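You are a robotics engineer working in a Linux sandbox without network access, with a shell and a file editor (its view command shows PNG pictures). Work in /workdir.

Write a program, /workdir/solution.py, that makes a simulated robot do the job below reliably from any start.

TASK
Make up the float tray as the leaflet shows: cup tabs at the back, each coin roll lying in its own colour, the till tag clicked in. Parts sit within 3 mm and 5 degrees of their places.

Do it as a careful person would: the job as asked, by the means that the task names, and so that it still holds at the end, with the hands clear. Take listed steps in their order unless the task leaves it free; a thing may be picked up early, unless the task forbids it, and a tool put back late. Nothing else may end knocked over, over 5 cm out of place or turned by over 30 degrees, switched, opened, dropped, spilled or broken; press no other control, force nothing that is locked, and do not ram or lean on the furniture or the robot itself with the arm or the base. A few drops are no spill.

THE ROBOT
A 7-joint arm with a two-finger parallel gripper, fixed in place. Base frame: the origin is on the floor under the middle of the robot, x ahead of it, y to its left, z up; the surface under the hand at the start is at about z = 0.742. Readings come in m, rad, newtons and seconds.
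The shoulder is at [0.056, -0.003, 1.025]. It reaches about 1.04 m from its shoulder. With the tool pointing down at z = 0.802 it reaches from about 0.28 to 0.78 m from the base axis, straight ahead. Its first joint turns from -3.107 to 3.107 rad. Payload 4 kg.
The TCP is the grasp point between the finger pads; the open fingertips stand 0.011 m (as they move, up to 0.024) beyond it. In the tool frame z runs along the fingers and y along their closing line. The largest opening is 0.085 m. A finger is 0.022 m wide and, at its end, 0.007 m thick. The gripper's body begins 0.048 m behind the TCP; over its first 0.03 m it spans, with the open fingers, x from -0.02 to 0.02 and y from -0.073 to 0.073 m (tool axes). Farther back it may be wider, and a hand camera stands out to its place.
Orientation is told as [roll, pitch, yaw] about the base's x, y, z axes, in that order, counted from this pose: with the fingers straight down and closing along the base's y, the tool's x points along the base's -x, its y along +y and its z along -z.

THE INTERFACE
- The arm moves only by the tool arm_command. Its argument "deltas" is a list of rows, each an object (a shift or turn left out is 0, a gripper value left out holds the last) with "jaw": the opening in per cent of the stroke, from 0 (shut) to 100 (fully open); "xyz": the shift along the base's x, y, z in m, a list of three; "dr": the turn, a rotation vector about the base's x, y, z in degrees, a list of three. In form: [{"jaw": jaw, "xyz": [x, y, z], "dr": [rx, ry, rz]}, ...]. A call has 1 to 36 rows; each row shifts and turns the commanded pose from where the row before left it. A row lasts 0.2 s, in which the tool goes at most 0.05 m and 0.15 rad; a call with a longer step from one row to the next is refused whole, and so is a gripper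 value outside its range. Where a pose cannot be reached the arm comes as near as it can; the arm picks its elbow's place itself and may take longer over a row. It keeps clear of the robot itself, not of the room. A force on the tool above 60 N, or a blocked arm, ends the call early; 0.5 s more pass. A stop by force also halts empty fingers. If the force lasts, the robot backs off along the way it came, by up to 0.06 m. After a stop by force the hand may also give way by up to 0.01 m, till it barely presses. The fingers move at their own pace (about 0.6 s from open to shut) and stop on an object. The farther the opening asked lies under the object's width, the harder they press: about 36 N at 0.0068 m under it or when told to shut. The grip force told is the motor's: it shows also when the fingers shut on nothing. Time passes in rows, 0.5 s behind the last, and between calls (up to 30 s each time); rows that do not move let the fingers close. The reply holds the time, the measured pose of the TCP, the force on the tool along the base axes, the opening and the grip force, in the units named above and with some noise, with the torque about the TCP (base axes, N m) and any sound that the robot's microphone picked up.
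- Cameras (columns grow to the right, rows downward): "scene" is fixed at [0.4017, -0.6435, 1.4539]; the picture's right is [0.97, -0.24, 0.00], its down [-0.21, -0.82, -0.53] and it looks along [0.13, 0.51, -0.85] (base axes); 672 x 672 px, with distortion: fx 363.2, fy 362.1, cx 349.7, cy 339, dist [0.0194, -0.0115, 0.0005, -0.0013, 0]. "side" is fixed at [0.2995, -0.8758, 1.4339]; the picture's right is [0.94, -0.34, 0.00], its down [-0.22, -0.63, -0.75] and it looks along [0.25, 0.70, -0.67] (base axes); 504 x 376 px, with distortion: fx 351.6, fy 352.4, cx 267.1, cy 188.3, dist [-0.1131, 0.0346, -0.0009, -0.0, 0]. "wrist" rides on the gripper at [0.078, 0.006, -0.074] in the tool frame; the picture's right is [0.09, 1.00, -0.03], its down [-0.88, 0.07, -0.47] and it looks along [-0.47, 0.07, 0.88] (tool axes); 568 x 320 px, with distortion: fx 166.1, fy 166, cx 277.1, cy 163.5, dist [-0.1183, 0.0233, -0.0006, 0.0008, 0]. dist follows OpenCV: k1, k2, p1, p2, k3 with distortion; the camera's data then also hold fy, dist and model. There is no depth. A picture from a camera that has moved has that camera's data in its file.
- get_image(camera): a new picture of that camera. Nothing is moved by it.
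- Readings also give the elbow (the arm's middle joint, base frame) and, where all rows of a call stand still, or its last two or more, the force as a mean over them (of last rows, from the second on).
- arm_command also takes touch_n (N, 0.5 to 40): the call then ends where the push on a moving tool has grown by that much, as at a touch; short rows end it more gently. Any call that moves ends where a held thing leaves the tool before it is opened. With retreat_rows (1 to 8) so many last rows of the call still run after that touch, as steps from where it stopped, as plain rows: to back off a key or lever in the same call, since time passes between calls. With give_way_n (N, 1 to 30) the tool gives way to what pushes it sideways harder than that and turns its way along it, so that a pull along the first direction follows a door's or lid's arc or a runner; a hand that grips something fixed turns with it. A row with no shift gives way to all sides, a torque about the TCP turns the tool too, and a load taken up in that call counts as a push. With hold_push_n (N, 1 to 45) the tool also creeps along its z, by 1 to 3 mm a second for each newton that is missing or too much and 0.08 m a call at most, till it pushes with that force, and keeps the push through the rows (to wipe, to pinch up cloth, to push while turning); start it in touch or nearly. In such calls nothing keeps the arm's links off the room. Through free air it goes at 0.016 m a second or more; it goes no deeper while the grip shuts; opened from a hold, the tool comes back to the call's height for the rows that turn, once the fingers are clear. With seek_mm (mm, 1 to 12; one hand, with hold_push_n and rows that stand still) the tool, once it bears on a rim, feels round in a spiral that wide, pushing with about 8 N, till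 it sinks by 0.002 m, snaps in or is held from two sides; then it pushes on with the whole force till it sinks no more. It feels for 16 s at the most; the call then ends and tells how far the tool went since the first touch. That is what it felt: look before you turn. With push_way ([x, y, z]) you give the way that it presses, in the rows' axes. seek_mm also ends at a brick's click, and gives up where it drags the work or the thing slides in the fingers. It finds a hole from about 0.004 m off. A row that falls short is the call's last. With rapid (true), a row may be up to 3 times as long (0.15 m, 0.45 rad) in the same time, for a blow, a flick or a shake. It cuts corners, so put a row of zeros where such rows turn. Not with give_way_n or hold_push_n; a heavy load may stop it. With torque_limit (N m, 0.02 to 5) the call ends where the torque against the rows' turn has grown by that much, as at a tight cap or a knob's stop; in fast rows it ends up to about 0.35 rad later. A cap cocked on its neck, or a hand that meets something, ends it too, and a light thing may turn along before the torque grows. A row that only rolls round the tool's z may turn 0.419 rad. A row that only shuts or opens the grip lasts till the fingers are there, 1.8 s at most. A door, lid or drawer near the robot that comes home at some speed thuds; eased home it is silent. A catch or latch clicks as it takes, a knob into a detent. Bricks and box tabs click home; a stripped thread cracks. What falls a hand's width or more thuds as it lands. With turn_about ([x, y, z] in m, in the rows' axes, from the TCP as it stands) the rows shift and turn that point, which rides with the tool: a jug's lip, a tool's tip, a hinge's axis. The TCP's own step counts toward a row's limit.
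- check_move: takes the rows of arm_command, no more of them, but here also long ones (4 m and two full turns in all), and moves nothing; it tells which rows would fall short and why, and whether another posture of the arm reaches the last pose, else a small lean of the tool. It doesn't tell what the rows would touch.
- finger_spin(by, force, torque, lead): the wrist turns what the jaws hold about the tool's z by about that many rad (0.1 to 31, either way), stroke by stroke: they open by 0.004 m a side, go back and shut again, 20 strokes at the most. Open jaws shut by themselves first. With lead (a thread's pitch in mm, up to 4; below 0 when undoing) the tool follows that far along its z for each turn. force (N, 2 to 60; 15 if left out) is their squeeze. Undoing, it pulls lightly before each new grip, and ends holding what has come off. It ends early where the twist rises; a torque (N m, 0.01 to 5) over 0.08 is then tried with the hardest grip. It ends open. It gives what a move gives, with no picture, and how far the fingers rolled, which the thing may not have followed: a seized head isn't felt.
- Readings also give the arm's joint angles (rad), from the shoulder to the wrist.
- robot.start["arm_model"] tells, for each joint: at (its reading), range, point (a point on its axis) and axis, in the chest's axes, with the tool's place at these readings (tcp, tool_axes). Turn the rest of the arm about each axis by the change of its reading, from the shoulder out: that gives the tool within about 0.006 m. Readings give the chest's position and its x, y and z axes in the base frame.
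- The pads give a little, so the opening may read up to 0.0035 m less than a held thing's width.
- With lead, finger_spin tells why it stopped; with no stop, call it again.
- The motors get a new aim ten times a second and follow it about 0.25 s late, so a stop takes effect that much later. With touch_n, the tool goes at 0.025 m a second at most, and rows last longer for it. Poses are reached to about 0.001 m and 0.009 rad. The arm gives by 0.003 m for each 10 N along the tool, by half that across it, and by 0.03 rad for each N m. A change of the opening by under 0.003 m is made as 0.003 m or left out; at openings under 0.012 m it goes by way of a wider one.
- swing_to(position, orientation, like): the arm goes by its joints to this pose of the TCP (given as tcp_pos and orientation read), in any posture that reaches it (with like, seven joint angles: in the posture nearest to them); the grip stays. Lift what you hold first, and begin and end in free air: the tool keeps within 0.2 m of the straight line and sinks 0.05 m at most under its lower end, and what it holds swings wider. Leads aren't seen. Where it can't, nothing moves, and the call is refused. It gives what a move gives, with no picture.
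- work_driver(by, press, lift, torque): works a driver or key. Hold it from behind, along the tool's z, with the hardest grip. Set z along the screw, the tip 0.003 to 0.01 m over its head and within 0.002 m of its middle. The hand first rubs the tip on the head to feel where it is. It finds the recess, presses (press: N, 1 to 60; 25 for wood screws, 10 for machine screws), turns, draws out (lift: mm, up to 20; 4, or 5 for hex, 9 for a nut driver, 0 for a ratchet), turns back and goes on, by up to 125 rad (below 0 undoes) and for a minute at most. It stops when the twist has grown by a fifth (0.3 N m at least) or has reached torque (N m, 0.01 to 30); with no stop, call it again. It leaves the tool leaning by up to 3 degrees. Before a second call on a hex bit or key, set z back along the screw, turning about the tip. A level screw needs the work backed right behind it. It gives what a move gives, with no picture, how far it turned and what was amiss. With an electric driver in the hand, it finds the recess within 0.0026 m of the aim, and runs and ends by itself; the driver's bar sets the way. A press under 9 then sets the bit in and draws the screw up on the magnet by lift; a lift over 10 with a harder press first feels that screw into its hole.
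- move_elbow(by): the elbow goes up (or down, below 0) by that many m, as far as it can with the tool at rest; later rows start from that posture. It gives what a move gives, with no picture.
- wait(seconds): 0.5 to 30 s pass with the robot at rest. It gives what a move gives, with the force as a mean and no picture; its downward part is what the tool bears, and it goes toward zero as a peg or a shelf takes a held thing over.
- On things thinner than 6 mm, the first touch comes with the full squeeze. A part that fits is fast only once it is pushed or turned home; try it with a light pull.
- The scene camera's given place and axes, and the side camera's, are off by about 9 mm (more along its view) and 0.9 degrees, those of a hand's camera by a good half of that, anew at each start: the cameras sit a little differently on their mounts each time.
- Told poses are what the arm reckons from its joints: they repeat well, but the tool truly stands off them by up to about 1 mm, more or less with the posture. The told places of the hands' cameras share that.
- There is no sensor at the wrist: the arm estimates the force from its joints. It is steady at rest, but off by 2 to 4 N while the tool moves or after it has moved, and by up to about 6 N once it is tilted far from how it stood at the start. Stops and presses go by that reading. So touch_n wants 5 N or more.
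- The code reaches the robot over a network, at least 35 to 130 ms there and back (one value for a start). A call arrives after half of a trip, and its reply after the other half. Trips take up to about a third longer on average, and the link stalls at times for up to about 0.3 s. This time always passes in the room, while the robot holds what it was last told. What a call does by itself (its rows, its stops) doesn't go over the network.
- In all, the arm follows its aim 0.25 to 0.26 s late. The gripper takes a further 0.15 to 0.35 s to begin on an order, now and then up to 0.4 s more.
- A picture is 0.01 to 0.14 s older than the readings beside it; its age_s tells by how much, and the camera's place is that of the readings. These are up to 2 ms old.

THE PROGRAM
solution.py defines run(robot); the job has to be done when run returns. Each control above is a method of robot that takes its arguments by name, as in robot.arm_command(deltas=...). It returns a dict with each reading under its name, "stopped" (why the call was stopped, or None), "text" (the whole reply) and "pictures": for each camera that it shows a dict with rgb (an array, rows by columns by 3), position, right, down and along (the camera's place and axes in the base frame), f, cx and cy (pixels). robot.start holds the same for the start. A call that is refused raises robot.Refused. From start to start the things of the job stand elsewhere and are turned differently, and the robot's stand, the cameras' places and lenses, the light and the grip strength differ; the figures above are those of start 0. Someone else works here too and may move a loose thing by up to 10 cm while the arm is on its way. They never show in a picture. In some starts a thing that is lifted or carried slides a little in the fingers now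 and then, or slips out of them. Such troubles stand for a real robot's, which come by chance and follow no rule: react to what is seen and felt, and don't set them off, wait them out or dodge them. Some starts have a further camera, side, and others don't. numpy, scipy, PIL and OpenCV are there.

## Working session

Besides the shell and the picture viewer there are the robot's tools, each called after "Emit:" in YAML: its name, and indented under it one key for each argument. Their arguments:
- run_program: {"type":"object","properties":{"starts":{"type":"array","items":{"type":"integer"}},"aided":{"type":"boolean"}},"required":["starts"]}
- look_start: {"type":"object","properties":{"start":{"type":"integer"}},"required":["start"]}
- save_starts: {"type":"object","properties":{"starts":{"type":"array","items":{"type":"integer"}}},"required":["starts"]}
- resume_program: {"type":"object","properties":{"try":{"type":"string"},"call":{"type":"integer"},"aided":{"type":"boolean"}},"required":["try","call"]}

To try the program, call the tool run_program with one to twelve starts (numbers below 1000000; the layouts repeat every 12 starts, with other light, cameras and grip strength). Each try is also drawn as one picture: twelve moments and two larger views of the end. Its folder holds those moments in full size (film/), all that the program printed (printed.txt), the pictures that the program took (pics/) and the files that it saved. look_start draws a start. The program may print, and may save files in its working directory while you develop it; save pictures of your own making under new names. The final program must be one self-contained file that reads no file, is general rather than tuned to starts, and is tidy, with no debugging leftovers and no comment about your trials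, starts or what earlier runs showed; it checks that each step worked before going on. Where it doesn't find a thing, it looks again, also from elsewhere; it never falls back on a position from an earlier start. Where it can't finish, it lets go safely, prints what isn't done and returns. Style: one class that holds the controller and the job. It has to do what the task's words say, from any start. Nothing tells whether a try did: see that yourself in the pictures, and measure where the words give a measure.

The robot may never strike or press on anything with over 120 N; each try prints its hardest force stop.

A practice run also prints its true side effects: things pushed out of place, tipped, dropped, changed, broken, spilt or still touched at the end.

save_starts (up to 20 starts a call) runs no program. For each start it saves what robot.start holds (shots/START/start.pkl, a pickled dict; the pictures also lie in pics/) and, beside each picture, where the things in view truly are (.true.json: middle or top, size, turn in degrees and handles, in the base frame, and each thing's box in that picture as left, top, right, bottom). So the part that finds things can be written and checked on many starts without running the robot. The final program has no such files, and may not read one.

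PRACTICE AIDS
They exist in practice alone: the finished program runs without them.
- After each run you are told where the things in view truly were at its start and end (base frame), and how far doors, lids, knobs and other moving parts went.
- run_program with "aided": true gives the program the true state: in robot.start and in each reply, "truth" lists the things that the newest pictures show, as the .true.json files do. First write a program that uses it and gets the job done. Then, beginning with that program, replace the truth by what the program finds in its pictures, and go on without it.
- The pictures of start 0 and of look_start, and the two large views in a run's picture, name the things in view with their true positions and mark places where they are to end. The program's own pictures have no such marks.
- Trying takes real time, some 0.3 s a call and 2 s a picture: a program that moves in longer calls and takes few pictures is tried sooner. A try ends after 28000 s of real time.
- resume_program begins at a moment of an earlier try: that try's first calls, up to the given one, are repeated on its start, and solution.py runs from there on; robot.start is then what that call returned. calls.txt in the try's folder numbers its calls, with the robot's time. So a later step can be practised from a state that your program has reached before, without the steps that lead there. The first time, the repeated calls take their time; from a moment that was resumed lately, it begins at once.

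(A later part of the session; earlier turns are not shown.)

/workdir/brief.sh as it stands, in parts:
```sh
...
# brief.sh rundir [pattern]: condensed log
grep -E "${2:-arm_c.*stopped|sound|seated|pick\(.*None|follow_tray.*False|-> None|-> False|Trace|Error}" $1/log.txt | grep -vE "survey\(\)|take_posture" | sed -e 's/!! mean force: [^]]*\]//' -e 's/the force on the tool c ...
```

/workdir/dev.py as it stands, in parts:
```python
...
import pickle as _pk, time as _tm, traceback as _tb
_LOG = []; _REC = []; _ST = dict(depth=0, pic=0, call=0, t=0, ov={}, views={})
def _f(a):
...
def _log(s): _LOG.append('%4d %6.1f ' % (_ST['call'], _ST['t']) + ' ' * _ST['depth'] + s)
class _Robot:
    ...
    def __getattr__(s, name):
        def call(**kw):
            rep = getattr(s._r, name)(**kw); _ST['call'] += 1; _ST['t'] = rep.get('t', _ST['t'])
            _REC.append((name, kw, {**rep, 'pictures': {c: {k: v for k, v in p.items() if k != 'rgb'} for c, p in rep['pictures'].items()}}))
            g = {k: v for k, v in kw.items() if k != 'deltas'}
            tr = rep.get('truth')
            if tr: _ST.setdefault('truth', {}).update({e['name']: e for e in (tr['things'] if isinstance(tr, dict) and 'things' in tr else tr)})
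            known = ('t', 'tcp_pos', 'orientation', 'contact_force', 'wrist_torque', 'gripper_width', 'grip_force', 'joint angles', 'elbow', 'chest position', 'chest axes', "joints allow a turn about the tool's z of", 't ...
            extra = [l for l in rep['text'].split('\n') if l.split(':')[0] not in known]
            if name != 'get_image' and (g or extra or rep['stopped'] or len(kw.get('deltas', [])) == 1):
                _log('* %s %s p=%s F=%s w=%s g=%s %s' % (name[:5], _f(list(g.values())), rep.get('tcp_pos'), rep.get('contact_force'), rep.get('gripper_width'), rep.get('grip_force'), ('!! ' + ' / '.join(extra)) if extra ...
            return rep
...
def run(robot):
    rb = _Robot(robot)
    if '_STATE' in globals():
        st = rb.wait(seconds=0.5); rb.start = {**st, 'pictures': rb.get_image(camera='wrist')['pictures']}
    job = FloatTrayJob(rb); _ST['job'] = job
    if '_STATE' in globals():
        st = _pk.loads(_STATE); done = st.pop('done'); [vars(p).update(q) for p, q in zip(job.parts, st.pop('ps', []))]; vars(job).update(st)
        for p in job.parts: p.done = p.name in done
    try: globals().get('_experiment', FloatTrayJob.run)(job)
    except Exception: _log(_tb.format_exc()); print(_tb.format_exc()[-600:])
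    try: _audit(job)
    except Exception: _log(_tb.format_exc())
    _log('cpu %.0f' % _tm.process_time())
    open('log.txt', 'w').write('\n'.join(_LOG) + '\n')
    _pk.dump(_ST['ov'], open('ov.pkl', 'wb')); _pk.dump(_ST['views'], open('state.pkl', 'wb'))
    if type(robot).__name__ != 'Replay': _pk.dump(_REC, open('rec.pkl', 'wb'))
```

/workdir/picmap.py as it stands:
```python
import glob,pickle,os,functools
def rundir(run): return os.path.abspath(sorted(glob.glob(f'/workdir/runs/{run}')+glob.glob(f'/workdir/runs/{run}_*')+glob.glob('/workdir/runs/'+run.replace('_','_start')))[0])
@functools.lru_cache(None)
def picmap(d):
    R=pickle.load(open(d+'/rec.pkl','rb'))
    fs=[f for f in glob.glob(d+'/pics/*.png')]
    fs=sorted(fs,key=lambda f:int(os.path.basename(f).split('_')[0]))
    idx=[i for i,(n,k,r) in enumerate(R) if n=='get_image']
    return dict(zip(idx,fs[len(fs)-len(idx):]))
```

View /workdir/runs/014_start3/film.png

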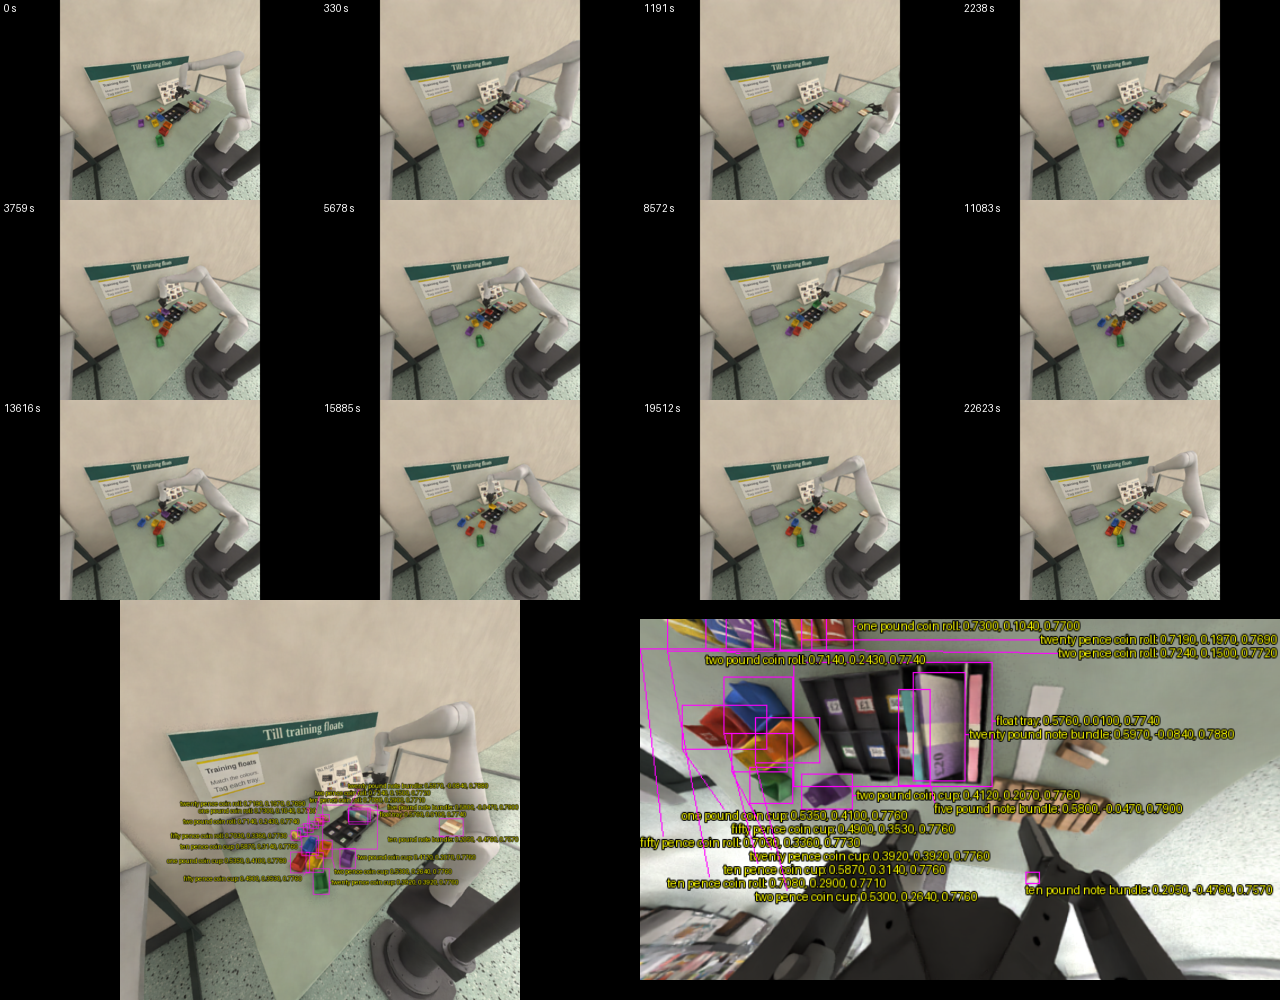

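```bash
cd /workdir
python3 - <<'EOF'
s=open('dev.py').read()
s=s.replace("""            rep = getattr(s._r, name)(**kw); _ST['call'] += 1""","""            if _ST['call'] == globals().get('_CAP', 1300) and not _ST.get('capped'): _ST['capped'] = 1; raise KeyboardInterrupt('cap')
            rep = getattr(s._r, name)(**kw); _ST['call'] += 1""")
s=s.replace("""    except Exception: _log(_tb.format_exc()); print(_tb.format_exc()[-600:])""","""    except BaseException: _log(_tb.format_exc()); print(_tb.format_exc()[-200:])""")
s=s.replace("_LOG = []; _REC","import warnings as _w; _w.filterwarnings('ignore', 'Gimbal')\n_LOG = []; _REC",1)
open('dev.py','w').write(s)
EOF
awk '$1>=55 && $1<=400' runs/014_start3/log.txt | grep -vE "^ *[0-9]+ +[0-9.]+ +align|tray_shift|refine\(" | sed -e 's/!! mean force: [^]]*\]//' -e 's/the force on the tool changed.*got/TOUCH/' -e 's/  */ /g' | cut -c1-230
```

```text
 55 116.4 * arm_c [15] p=[0.4742, -0.3278, 0.8427] F=[-1.5, -0.9, 0.0] w=0.0168 g=0.0 
 58 120.2 * arm_c [7] p=[0.4737, -0.3275, 0.8196] F=[-1.5, -1.1, 1.2] w=0.0168 g=0.0 
 59 121.4 * arm_c [] p=[0.4736, -0.3275, 0.8196] F=[-1.6, -1.3, 1.0] w=0.0032 g=87.0 
 60 122.9 pick(divider 2 {entry=<0.0 0.0 62.0|0.0 0.0 180.0> final=<0.0 0.0 62.0|0.0 0.0 180.0> held=<0.0 -0.0 62.0|0.0 0.0 180.0> width=0.003207 opening=0.01621 shut=0 effort=0 rest=None}) -> True 
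 61 124.7 INJECT SLIP divider 2
 64 129.1 * arm_c [] p=[0.5555, -0.1442, 0.9369] F=[0.9, -0.7, 0.0] w=0.0 g=73.8 
 64 129.1 SLIPPED in place(divider 2) <556.6 -144.0 875.2|0.1 -0.1 3.1>
 64 129.1 SLIPPED in work_on(divider 2 0.0017) <556.6 -144.0 875.2|0.1 -0.1 3.1>
 77 146.2 recognise(divider 2 [v67 v69 v71 v74 v77] <556.6 -144.0 875.2|0.1 -0.1 3.1>) -> [<535.3 -220.8 749.4|-0.0 -0.0 -3.4> 0.0527] DBG [-0.77 -0.85 -0.57 -0.64 0.03 0 -0.25 -0.3]
 88 163.8 recognise(divider 2 [v79 v81 v83 v85 v88] <535.3 -220.8 749.4|-0.0 -0.0 -3.4>) -> [<475.9 -298.9 751.0|90.0 -0.0 -99.2> -0.05097] DBG [-0.85 -0.83 -0.51 -0.58 -0.1 -0.15 -0.21 -0.29]
 88 163.8 locate(divider 2 <556.6 -144.0 875.2|0.1 -0.1 3.1>) -> False 
 100 186.8 spot(purple cup) -> <678.0 428.0 749.4|0.0 0.0 -24.0> DBG 0.9288
 100 186.8 spot(red cup) -> <450.0 305.0 749.4|0.0 0.0 12.0> DBG 0.9152
 100 186.8 spot(yellow cup) -> <588.0 314.0 749.4|0.0 0.0 -12.0> DBG 0.9745
 100 186.8 spot(green cup) -> <393.0 395.0 749.4|0.0 0.0 -18.0> DBG 0.8715
 100 186.8 spot(blue cup) -> <615.0 221.0 749.4|0.0 0.0 6.0> DBG 0.9412
 100 186.8 spot(orange cup) -> <483.0 227.0 749.4|0.0 0.0 18.0> DBG 0.9644
 100 186.8 spot(teal bundle) -> <473.3 -365.9 757.9|0.0 -0.0 -0.2> DBG 0.877
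 100 186.8 spot(brown bundle) -> <474.7 -214.7 757.9|-0.0 0.0 2.9> DBG 0.8461
 100 186.8 spot(violet bundle) -> <473.5 -440.1 757.9|0.0 0.0 -0.2> DBG 0.8465
 100 186.8 spot(pink bundle) -> <473.2 -289.6 757.9|0.0 -0.0 -0.1> DBG 0.7308
 100 186.8 spot(purple roll) -> <714.0 239.0 757.9|0.0 0.0 0.0> DBG 0.3204
 100 186.8 spot(red roll) -> <732.0 104.0 757.9|0.0 0.0 6.0> DBG 0.5833
 100 186.8 spot(yellow roll) -> <705.0 335.0 757.9|0.0 0.0 0.0> DBG 0.8265
 100 186.8 spot(green roll) -> <720.0 194.0 757.9|0.0 0.0 6.0> DBG 0.3515
 100 186.8 spot(blue roll) -> <711.0 293.0 757.9|0.0 0.0 6.0> DBG 0.7427
 100 186.8 spot(orange roll) -> <726.0 149.0 757.9|0.0 0.0 6.0> DBG 0.7214
 100 186.8 spot(till tag) -> <609.0 -319.0 757.9|0.0 0.0 0.0> DBG 0.929
 100 186.8 survey() -> None 
 108 214.7 * move_ [0.3] p=[0.3975, -0.0862, 0.9524] F=[-0.9, -0.5, 2.4] w=0.0853 g=0.1 !! out of reach, approached as far as the arm can: row 1
 112 219.6 follow_tray(v102) -> True 
 112 219.6 recognise(divider 2 [v102 v104 v106 v110 v112] <580.6 -93.5 754.5|-0.0 -0.0 4.0>) -> [<536.5 -223.7 749.4|0.0 0.0 179.2> -0.03488] DBG [-0.85 -0.88 -0.81 -0.88 -0.04 -0.09 -0.35 -0.41]
 123 237.1 recognise(divider 2 [v114 v116 v118 v120 v123] <536.5 -223.7 749.4|0.0 0.0 179.2>) -> [<537.3 -225.0 749.4|0.0 -0.0 -178.6> -0.02351] DBG [-0.84 -0.83 -0.54 -0.6 -0.02 -0.08 -0.3 -0.36]
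 123 237.1 locate(divider 2 <580.6 -93.5 754.5|-0.0 -0.0 4.0>) -> False 
 133 252.8 recognise(divider 2 [v125 v127 v129 v131 v133] <474.6 -327.8 757.9|-0.0 -0.0 -0.1>) -> [<530.6 -214.2 749.4|-0.0 0.0 174.0> 0.04146] DBG [-0.57 -0.55 -0.47 -0.62 0.04 0.03 -0.03 -0.09]
 145 271.7 recognise(divider 2 [v136 v138 v140 v142 v145] <530.6 -214.2 749.4|-0.0 0.0 174.0>) -> [<530.6 -216.2 749.4|0.0 0.0 174.5> 0.0408] DBG [-0.85 -0.84 -0.53 -0.59 0.04 -0.02 -0.03 -0.05]
 145 271.7 locate(divider 2 <474.6 -327.8 757.9|-0.0 -0.0 -0.1>) -> False 
 155 287.8 recognise(divider 2 [v147 v149 v151 v153 v155] <406.6 -144.0 875.2|0.1 -0.1 3.1>) -> [<489.4 -219.3 749.4|-0.0 0.0 177.3> -0.1093] DBG [-0.69 -0.91 -0.12 -0.18 -0.18 -0.24 -0.45 -0.51]
 167 306.6 recognise(divider 2 [v158 v160 v162 v164 v167] <489.4 -219.3 749.4|-0.0 0.0 177.3>) -> [<488.2 -296.2 751.0|90.0 -0.0 -101.7> -0.005208] DBG [-0.83 -0.89 -0.59 -0.53 -0.14 -0.19 -0.02 -0.08]
 167 306.6 locate(divider 2 <406.6 -144.0 875.2|0.1 -0.1 3.1>) -> False 
 178 324.6 follow_tray(v169) -> True 
 178 324.6 recognise(divider 2 [v169 v171 v173 v176 v178] <556.6 56.0 875.2|0.1 -0.1 3.1>) -> [<576.4 -1.3 746.3|-89.8 -1.0 -58.7> -0.07178] DBG [-0.62 -0.76 -0.13 -0.47 -0.28 -0.34 -0.85 -0.92]
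 189 341.8 follow_tray(v180) -> True 
 189 341.8 recognise(divider 2 [v180 v182 v184 v187 v189] <576.4 -1.3 746.3|-89.8 -1.0 -58.7>) -> [<575.8 -0.7 746.2|-89.9 -0.6 -60.6> -0.07362] DBG [-0.73 -1 -0.57 -0.07 -0.38 -0.37 -0.47 -0.54]
 189 341.8 locate(divider 2 <556.6 56.0 875.2|0.1 -0.1 3.1>) -> False 
 199 357.6 recognise(divider 2 [v191 v193 v195 v197 v199] <556.6 -344.0 875.2|0.1 -0.1 3.1>) -> [<537.2 -216.4 749.4|-0.0 0.0 175.3> 0.05211] DBG [-0.63 -0.65 -0.52 0.02 -0.02 -0.09 -0.15 -0.63]
 211 376.7 recognise(divider 2 [v202 v204 v206 v208 v211] <537.2 -216.4 749.4|-0.0 0.0 175.3>) -> [<537.9 -218.1 749.4|-0.0 -0.0 175.9> 0.01027] DBG [-0.84 -0.82 -0.56 -0.63 0.01 -0.04 -0.21 -0.31]
 211 376.7 locate(divider 2 <556.6 -344.0 875.2|0.1 -0.1 3.1>) -> False 
 211 376.7 find(divider 2) -> False 
 211 376.7 fit(divider 2) -> None 
 213 382.5 inspect(divider 3) -> True DBG [1.383 0.9629]
 213 382.5 find(divider 3) -> True 
 213 382.5 plan(divider 3) -> {entry=<0.0 0.0 62.0|0.0 0.0 180.0> final=<0.0 0.0 62.0|0.0 0.0 180.0> held=<0.0 -0.0 62.0|0.0 0.0 180.0> width=0.003207 opening=0.01621 shut=0 effort=0 rest=None} DBG 0.06888
 215 386.7 * arm_c [15] p=[0.4702, -0.4031, 0.8445] F=[-1.3, 0.2, 1.3] w=0.016 g=0.2 
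 219 392.1 * arm_c [7] p=[0.472, -0.4027, 0.8192] F=[0.4, -0.1, 0.4] w=0.016 g=0.1 
 220 393.5 * arm_c [] p=[0.472, -0.4027, 0.8193] F=[0.4, -0.1, 0.5] w=0.0032 g=87.4 
 221 395.2 pick(divider 3 {entry=<0.0 0.0 62.0|0.0 0.0 180.0> final=<0.0 0.0 62.0|0.0 0.0 180.0> held=<0.0 -0.0 62.0|0.0 0.0 180.0> width=0.003207 opening=0.01621 shut=0 effort=0 rest=None}) -> True 
 226 404.3 measure_divider(divider 3) -> v226 DBG <2.9 -0.0 61.3|0.0 -0.4 180.0>
 226 404.3 check_hold(divider 3 v226) -> None 
 229 411.8 * arm_c [7] p=[0.5807, -0.1248, 0.8233] F=[0.2, -0.4, 1.9] w=0.0032 g=88.1 
 230 413.4 * arm_c [7] p=[0.5808, -0.125, 0.816] F=[-0.2, -0.3, 3.8] w=0.0032 g=87.0 
 230 413.4 lower_in(divider 3 0.04918 <0.0 0.0 0.0|0.0 0.0 0.0>) -> 0.0001469 
 231 415.1 * arm_c [] p=[0.5806, -0.1249, 0.8161] F=[-0.3, -0.5, 1.4] w=0.0127 g=0.1 
 232 417.0 let_go(0.003) -> None 
 232 417.0 place(divider 3) -> True 
 235 421.1 follow_tray(v235) -> True 
 235 421.1 see_seat(divider 3) -> True DBG [<0.0 -0.7 0.0|0.0 0.0 -0.1> 0.5484]
 235 421.1 work_on(divider 3 0.0017) -> True 
 235 421.1 work_on(divider 3 0.0018) -> True 
 235 421.1 fit(divider 3) -> None 
 237 423.4 follow_tray(v237) -> True 
 237 423.4 review() -> None 
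 249 439.4 recognise(divider 2 [v239 v241 v243 v246 v249] <556.6 -144.0 875.2|0.1 -0.1 3.1>) -> [<529.7 -218.8 749.4|0.0 0.0 175.4> 0.007494] DBG [-0.69 -0.61 -0.46 0.01 -0.03 -0.44 -0.4 -0.49]
 260 456.6 recognise(divider 2 [v251 v253 v255 v257 v260] <529.7 -218.8 749.4|0.0 0.0 175.4>) -> [<453.4 -292.3 751.0|-90.0 0.0 -78.3> -0.005654] DBG [-0.66 -0.56 -0.62 -0.13 -0.12 -0.03 -0.11 -0.04]
 260 456.6 locate(divider 2 <556.6 -144.0 875.2|0.1 -0.1 3.1>) -> False 
 272 478.9 spot(purple cup) -> <678.0 428.0 749.4|0.0 0.0 -24.0> DBG 0.905
 272 478.9 spot(red cup) -> <450.0 305.0 749.4|0.0 0.0 12.0> DBG 0.9578
 272 478.9 spot(yellow cup) -> <588.0 314.0 749.4|0.0 0.0 -12.0> DBG 0.9684
 272 478.9 spot(green cup) -> <393.0 392.0 749.4|0.0 0.0 -18.0> DBG 0.8793
 272 478.9 spot(blue cup) -> <615.0 221.0 749.4|0.0 0.0 6.0> DBG 0.9482
 272 478.9 spot(orange cup) -> <483.0 227.0 749.4|0.0 0.0 18.0> DBG 0.9747
 272 478.9 spot(teal bundle) -> <473.5 -364.6 757.9|0.0 -0.0 -0.4> DBG 0.8381
 272 478.9 spot(brown bundle) -> <514.0 -404.1 757.9|-0.0 0.0 14.0> DBG 0.537
 272 478.9 spot(violet bundle) -> <474.1 -438.8 757.9|-0.0 0.0 -0.0> DBG 0.8174
 272 478.9 spot(pink bundle) -> <474.3 -291.5 757.9|0.0 -0.0 -0.7> DBG 0.6263
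 272 478.9 spot(purple roll) -> <714.0 242.0 757.9|0.0 0.0 6.0> DBG 0.2979
 272 478.9 spot(red roll) -> <732.0 104.0 757.9|0.0 0.0 6.0> DBG 0.5303
 272 478.9 spot(yellow roll) -> <705.0 335.0 757.9|0.0 0.0 6.0> DBG 0.861
 272 478.9 spot(green roll) -> <720.0 197.0 757.9|0.0 0.0 6.0> DBG 0.3918
 272 478.9 spot(blue roll) -> <711.0 290.0 757.9|0.0 0.0 0.0> DBG 0.8032
 272 478.9 spot(orange roll) -> <522.0 -229.0 757.9|0.0 0.0 48.0> DBG 0.7888
 272 478.9 spot(till tag) -> <609.0 -322.0 757.9|0.0 0.0 0.0> DBG 0.9246
 272 478.9 survey() -> None 
 280 506.9 * move_ [0.3] p=[0.396, -0.0857, 0.95] F=[-1.7, 0.1, 1.2] w=0.0848 g=0.1 !! out of reach, approached as far as the arm can: row 1
 284 511.9 follow_tray(v274) -> True 
 284 511.9 recognise(divider 2 [v274 v276 v278 v282 v284] <580.6 -93.5 754.5|-0.0 -0.0 4.0>) -> [<537.5 -224.4 749.4|0.0 0.0 177.5> -0.1367] DBG [-0.83 -0.8 -0.9 -0.45 -0.46 -0.45 -0.51 -0.61]
 291 523.6 * move_ [0.3] p=[0.3538, -0.2096, 0.9423] F=[-2.0, -0.3, 0.0] w=0.0848 g=0.0 !! out of reach, approached as far as the arm can: row 1
 296 530.3 recognise(divider 2 [v286 v288 v290 v293 v296] <537.5 -224.4 749.4|0.0 0.0 177.5>) -> [<435.7 -286.7 751.0|90.0 0.0 95.2> -0.04411] DBG [-0.64 -0.65 -0.58 -0.25 -0.3 -0.29 -0.35 -0.09]
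 296 530.3 locate(divider 2 <580.6 -93.5 754.5|-0.0 -0.0 4.0>) -> False 
 306 546.1 recognise(divider 2 [v298 v300 v302 v304 v306] <474.6 -327.8 757.9|-0.0 -0.0 -0.1>) -> [<489.0 -382.2 751.0|-90.0 -0.0 89.9> -0.02264] DBG [-0.6 -0.52 -0.33 -0.41 -0.61 -0.07 -0.13 -0.02]
 316 562.1 recognise(divider 2 [v308 v310 v312 v314 v316] <489.0 -382.2 751.0|-90.0 -0.0 89.9>) -> [<488.7 -383.1 751.0|-90.0 -0.0 89.1> -0.0235] DBG [-0.57 -0.54 -0.28 -0.02 -0.08 -0.26 -0.31 -0.14]
 316 562.1 locate(divider 2 <474.6 -327.8 757.9|-0.0 -0.0 -0.1>) -> False 
 323 576.1 * move_ [0.3] p=[0.3051, -0.1864, 0.8722] F=[-1.6, 0.0, 1.3] w=0.0848 g=0.1 !! out of reach, approached as far as the arm can: row 1
 327 580.6 recognise(divider 2 [v318 v320 v322 v325 v327] <406.6 -144.0 875.2|0.1 -0.1 3.1>) -> [<456.1 -248.5 751.0|-90.0 0.0 -135.6> -0.1808] DBG [-0.8 -0.9 -0.35 -0.41 -0.18 -0.24 -0.35 -0.41]
 338 598.2 recognise(divider 2 [v329 v331 v333 v335 v338] <456.1 -248.5 751.0|-90.0 0.0 -135.6>) -> [<537.2 -223.2 767.9|1.3 14.6 1.4> -0.009409] DBG [-0.49 -0.45 -0.55 -0.09 -0.15 -0.22 -0.27 -0.06]
 338 598.2 locate(divider 2 <406.6 -144.0 875.2|0.1 -0.1 3.1>) -> False 
 350 618.0 follow_tray(v341) -> True 
 350 618.0 recognise(divider 2 [v341 v343 v345 v348 v350] <556.6 56.0 875.2|0.1 -0.1 3.1>) -> [<545.7 -24.9 746.2|87.9 -0.5 -83.0> -0.06583] DBG [-0.66 -0.79 -0.24 -0.38 -0.37 -0.43 -0.91 -0.97]
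 362 637.2 follow_tray(v352) -> True 
 362 637.2 recognise(divider 2 [v352 v354 v356 v359 v362] <545.7 -24.9 746.2|87.9 -0.5 -83.0>) -> [<547.3 -24.5 744.5|87.7 -0.4 -82.5> -0.06] DBG [-0.59 -0.55 -0.06 -0.26 -0.3 -0.61 -0.53 -0.44]
 362 637.2 locate(divider 2 <556.6 56.0 875.2|0.1 -0.1 3.1>) -> False 
 372 653.4 recognise(divider 2 [v364 v366 v368 v370 v372] <556.6 -344.0 875.2|0.1 -0.1 3.1>) -> [<534.1 -219.3 772.3|6.2 12.8 -1.7> -0.06143] DBG [-0.67 -0.63 -0.31 -0.49 -0.18 -0.21 -0.06 -0.12]
 384 672.9 recognise(divider 2 [v375 v377 v379 v381 v384] <534.1 -219.3 772.3|6.2 12.8 -1.7>) -> [<504.7 -298.3 751.0|90.0 0.0 -102.7> -0.07089] DBG [-0.66 -0.67 -0.59 -0.11 -0.07 -0.21 -0.29 -0.11]
 384 672.9 locate(divider 2 <556.6 -344.0 875.2|0.1 -0.1 3.1>) -> False 
 384 672.9 find(divider 2) -> False 
 384 672.9 fit(divider 2) -> None 
 386 678.9 follow_tray(v386) -> True 
 386 678.9 review() -> None 
 388 682.5 inspect(teal bundle) -> True DBG [0.8542 0.8668]
 388 682.5 find(teal bundle) -> True 
 388 682.5 plan(teal bundle) -> {entry=<0.0 0.0 78.0|0.0 0.0 180.0> final=<0.0 0.0 78.0|0.0 0.0 180.0> held=<0.0 -0.0 78.0|0.0 0.0 180.0> width=0.01497 opening=0.02797 shut=0 effort=0 rest=None} DBG 0.05522
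 390 685.8 * arm_c [15] p=[0.4733, -0.3658, 0.8651] F=[1.1, -0.5, 1.3] w=0.0275 g=0.1 
 394 691.6 * arm_c [7] p=[0.4736, -0.3652, 0.8354] F=[-0.5, -1.1, 0.9] w=0.0275 g=0.4 
 395 692.8 * arm_c [] p=[0.4736, -0.3652, 0.8355] F=[-0.4, -1.1, 1.3] w=0.0152 g=92.7 
 396 694.3 pick(teal bundle {entry=<0.0 0.0 78.0|0.0 0.0 180.0> final=<0.0 0.0 78.0|0.0 0.0 180.0> held=<0.0 -0.0 78.0|0.0 0.0 180.0> width=0.01497 opening=0.02797 shut=0 effort=0 rest=None}) -> True 
 399 699.6 check_hold(teal bundle v399) -> None 
 399 699.6 INJECT SLIP teal bundle
```

```bash
cd /workdir && python3 mo.py 2 1.3 014_3:79,81,83,85,88,251
```

```text
(no output)
```

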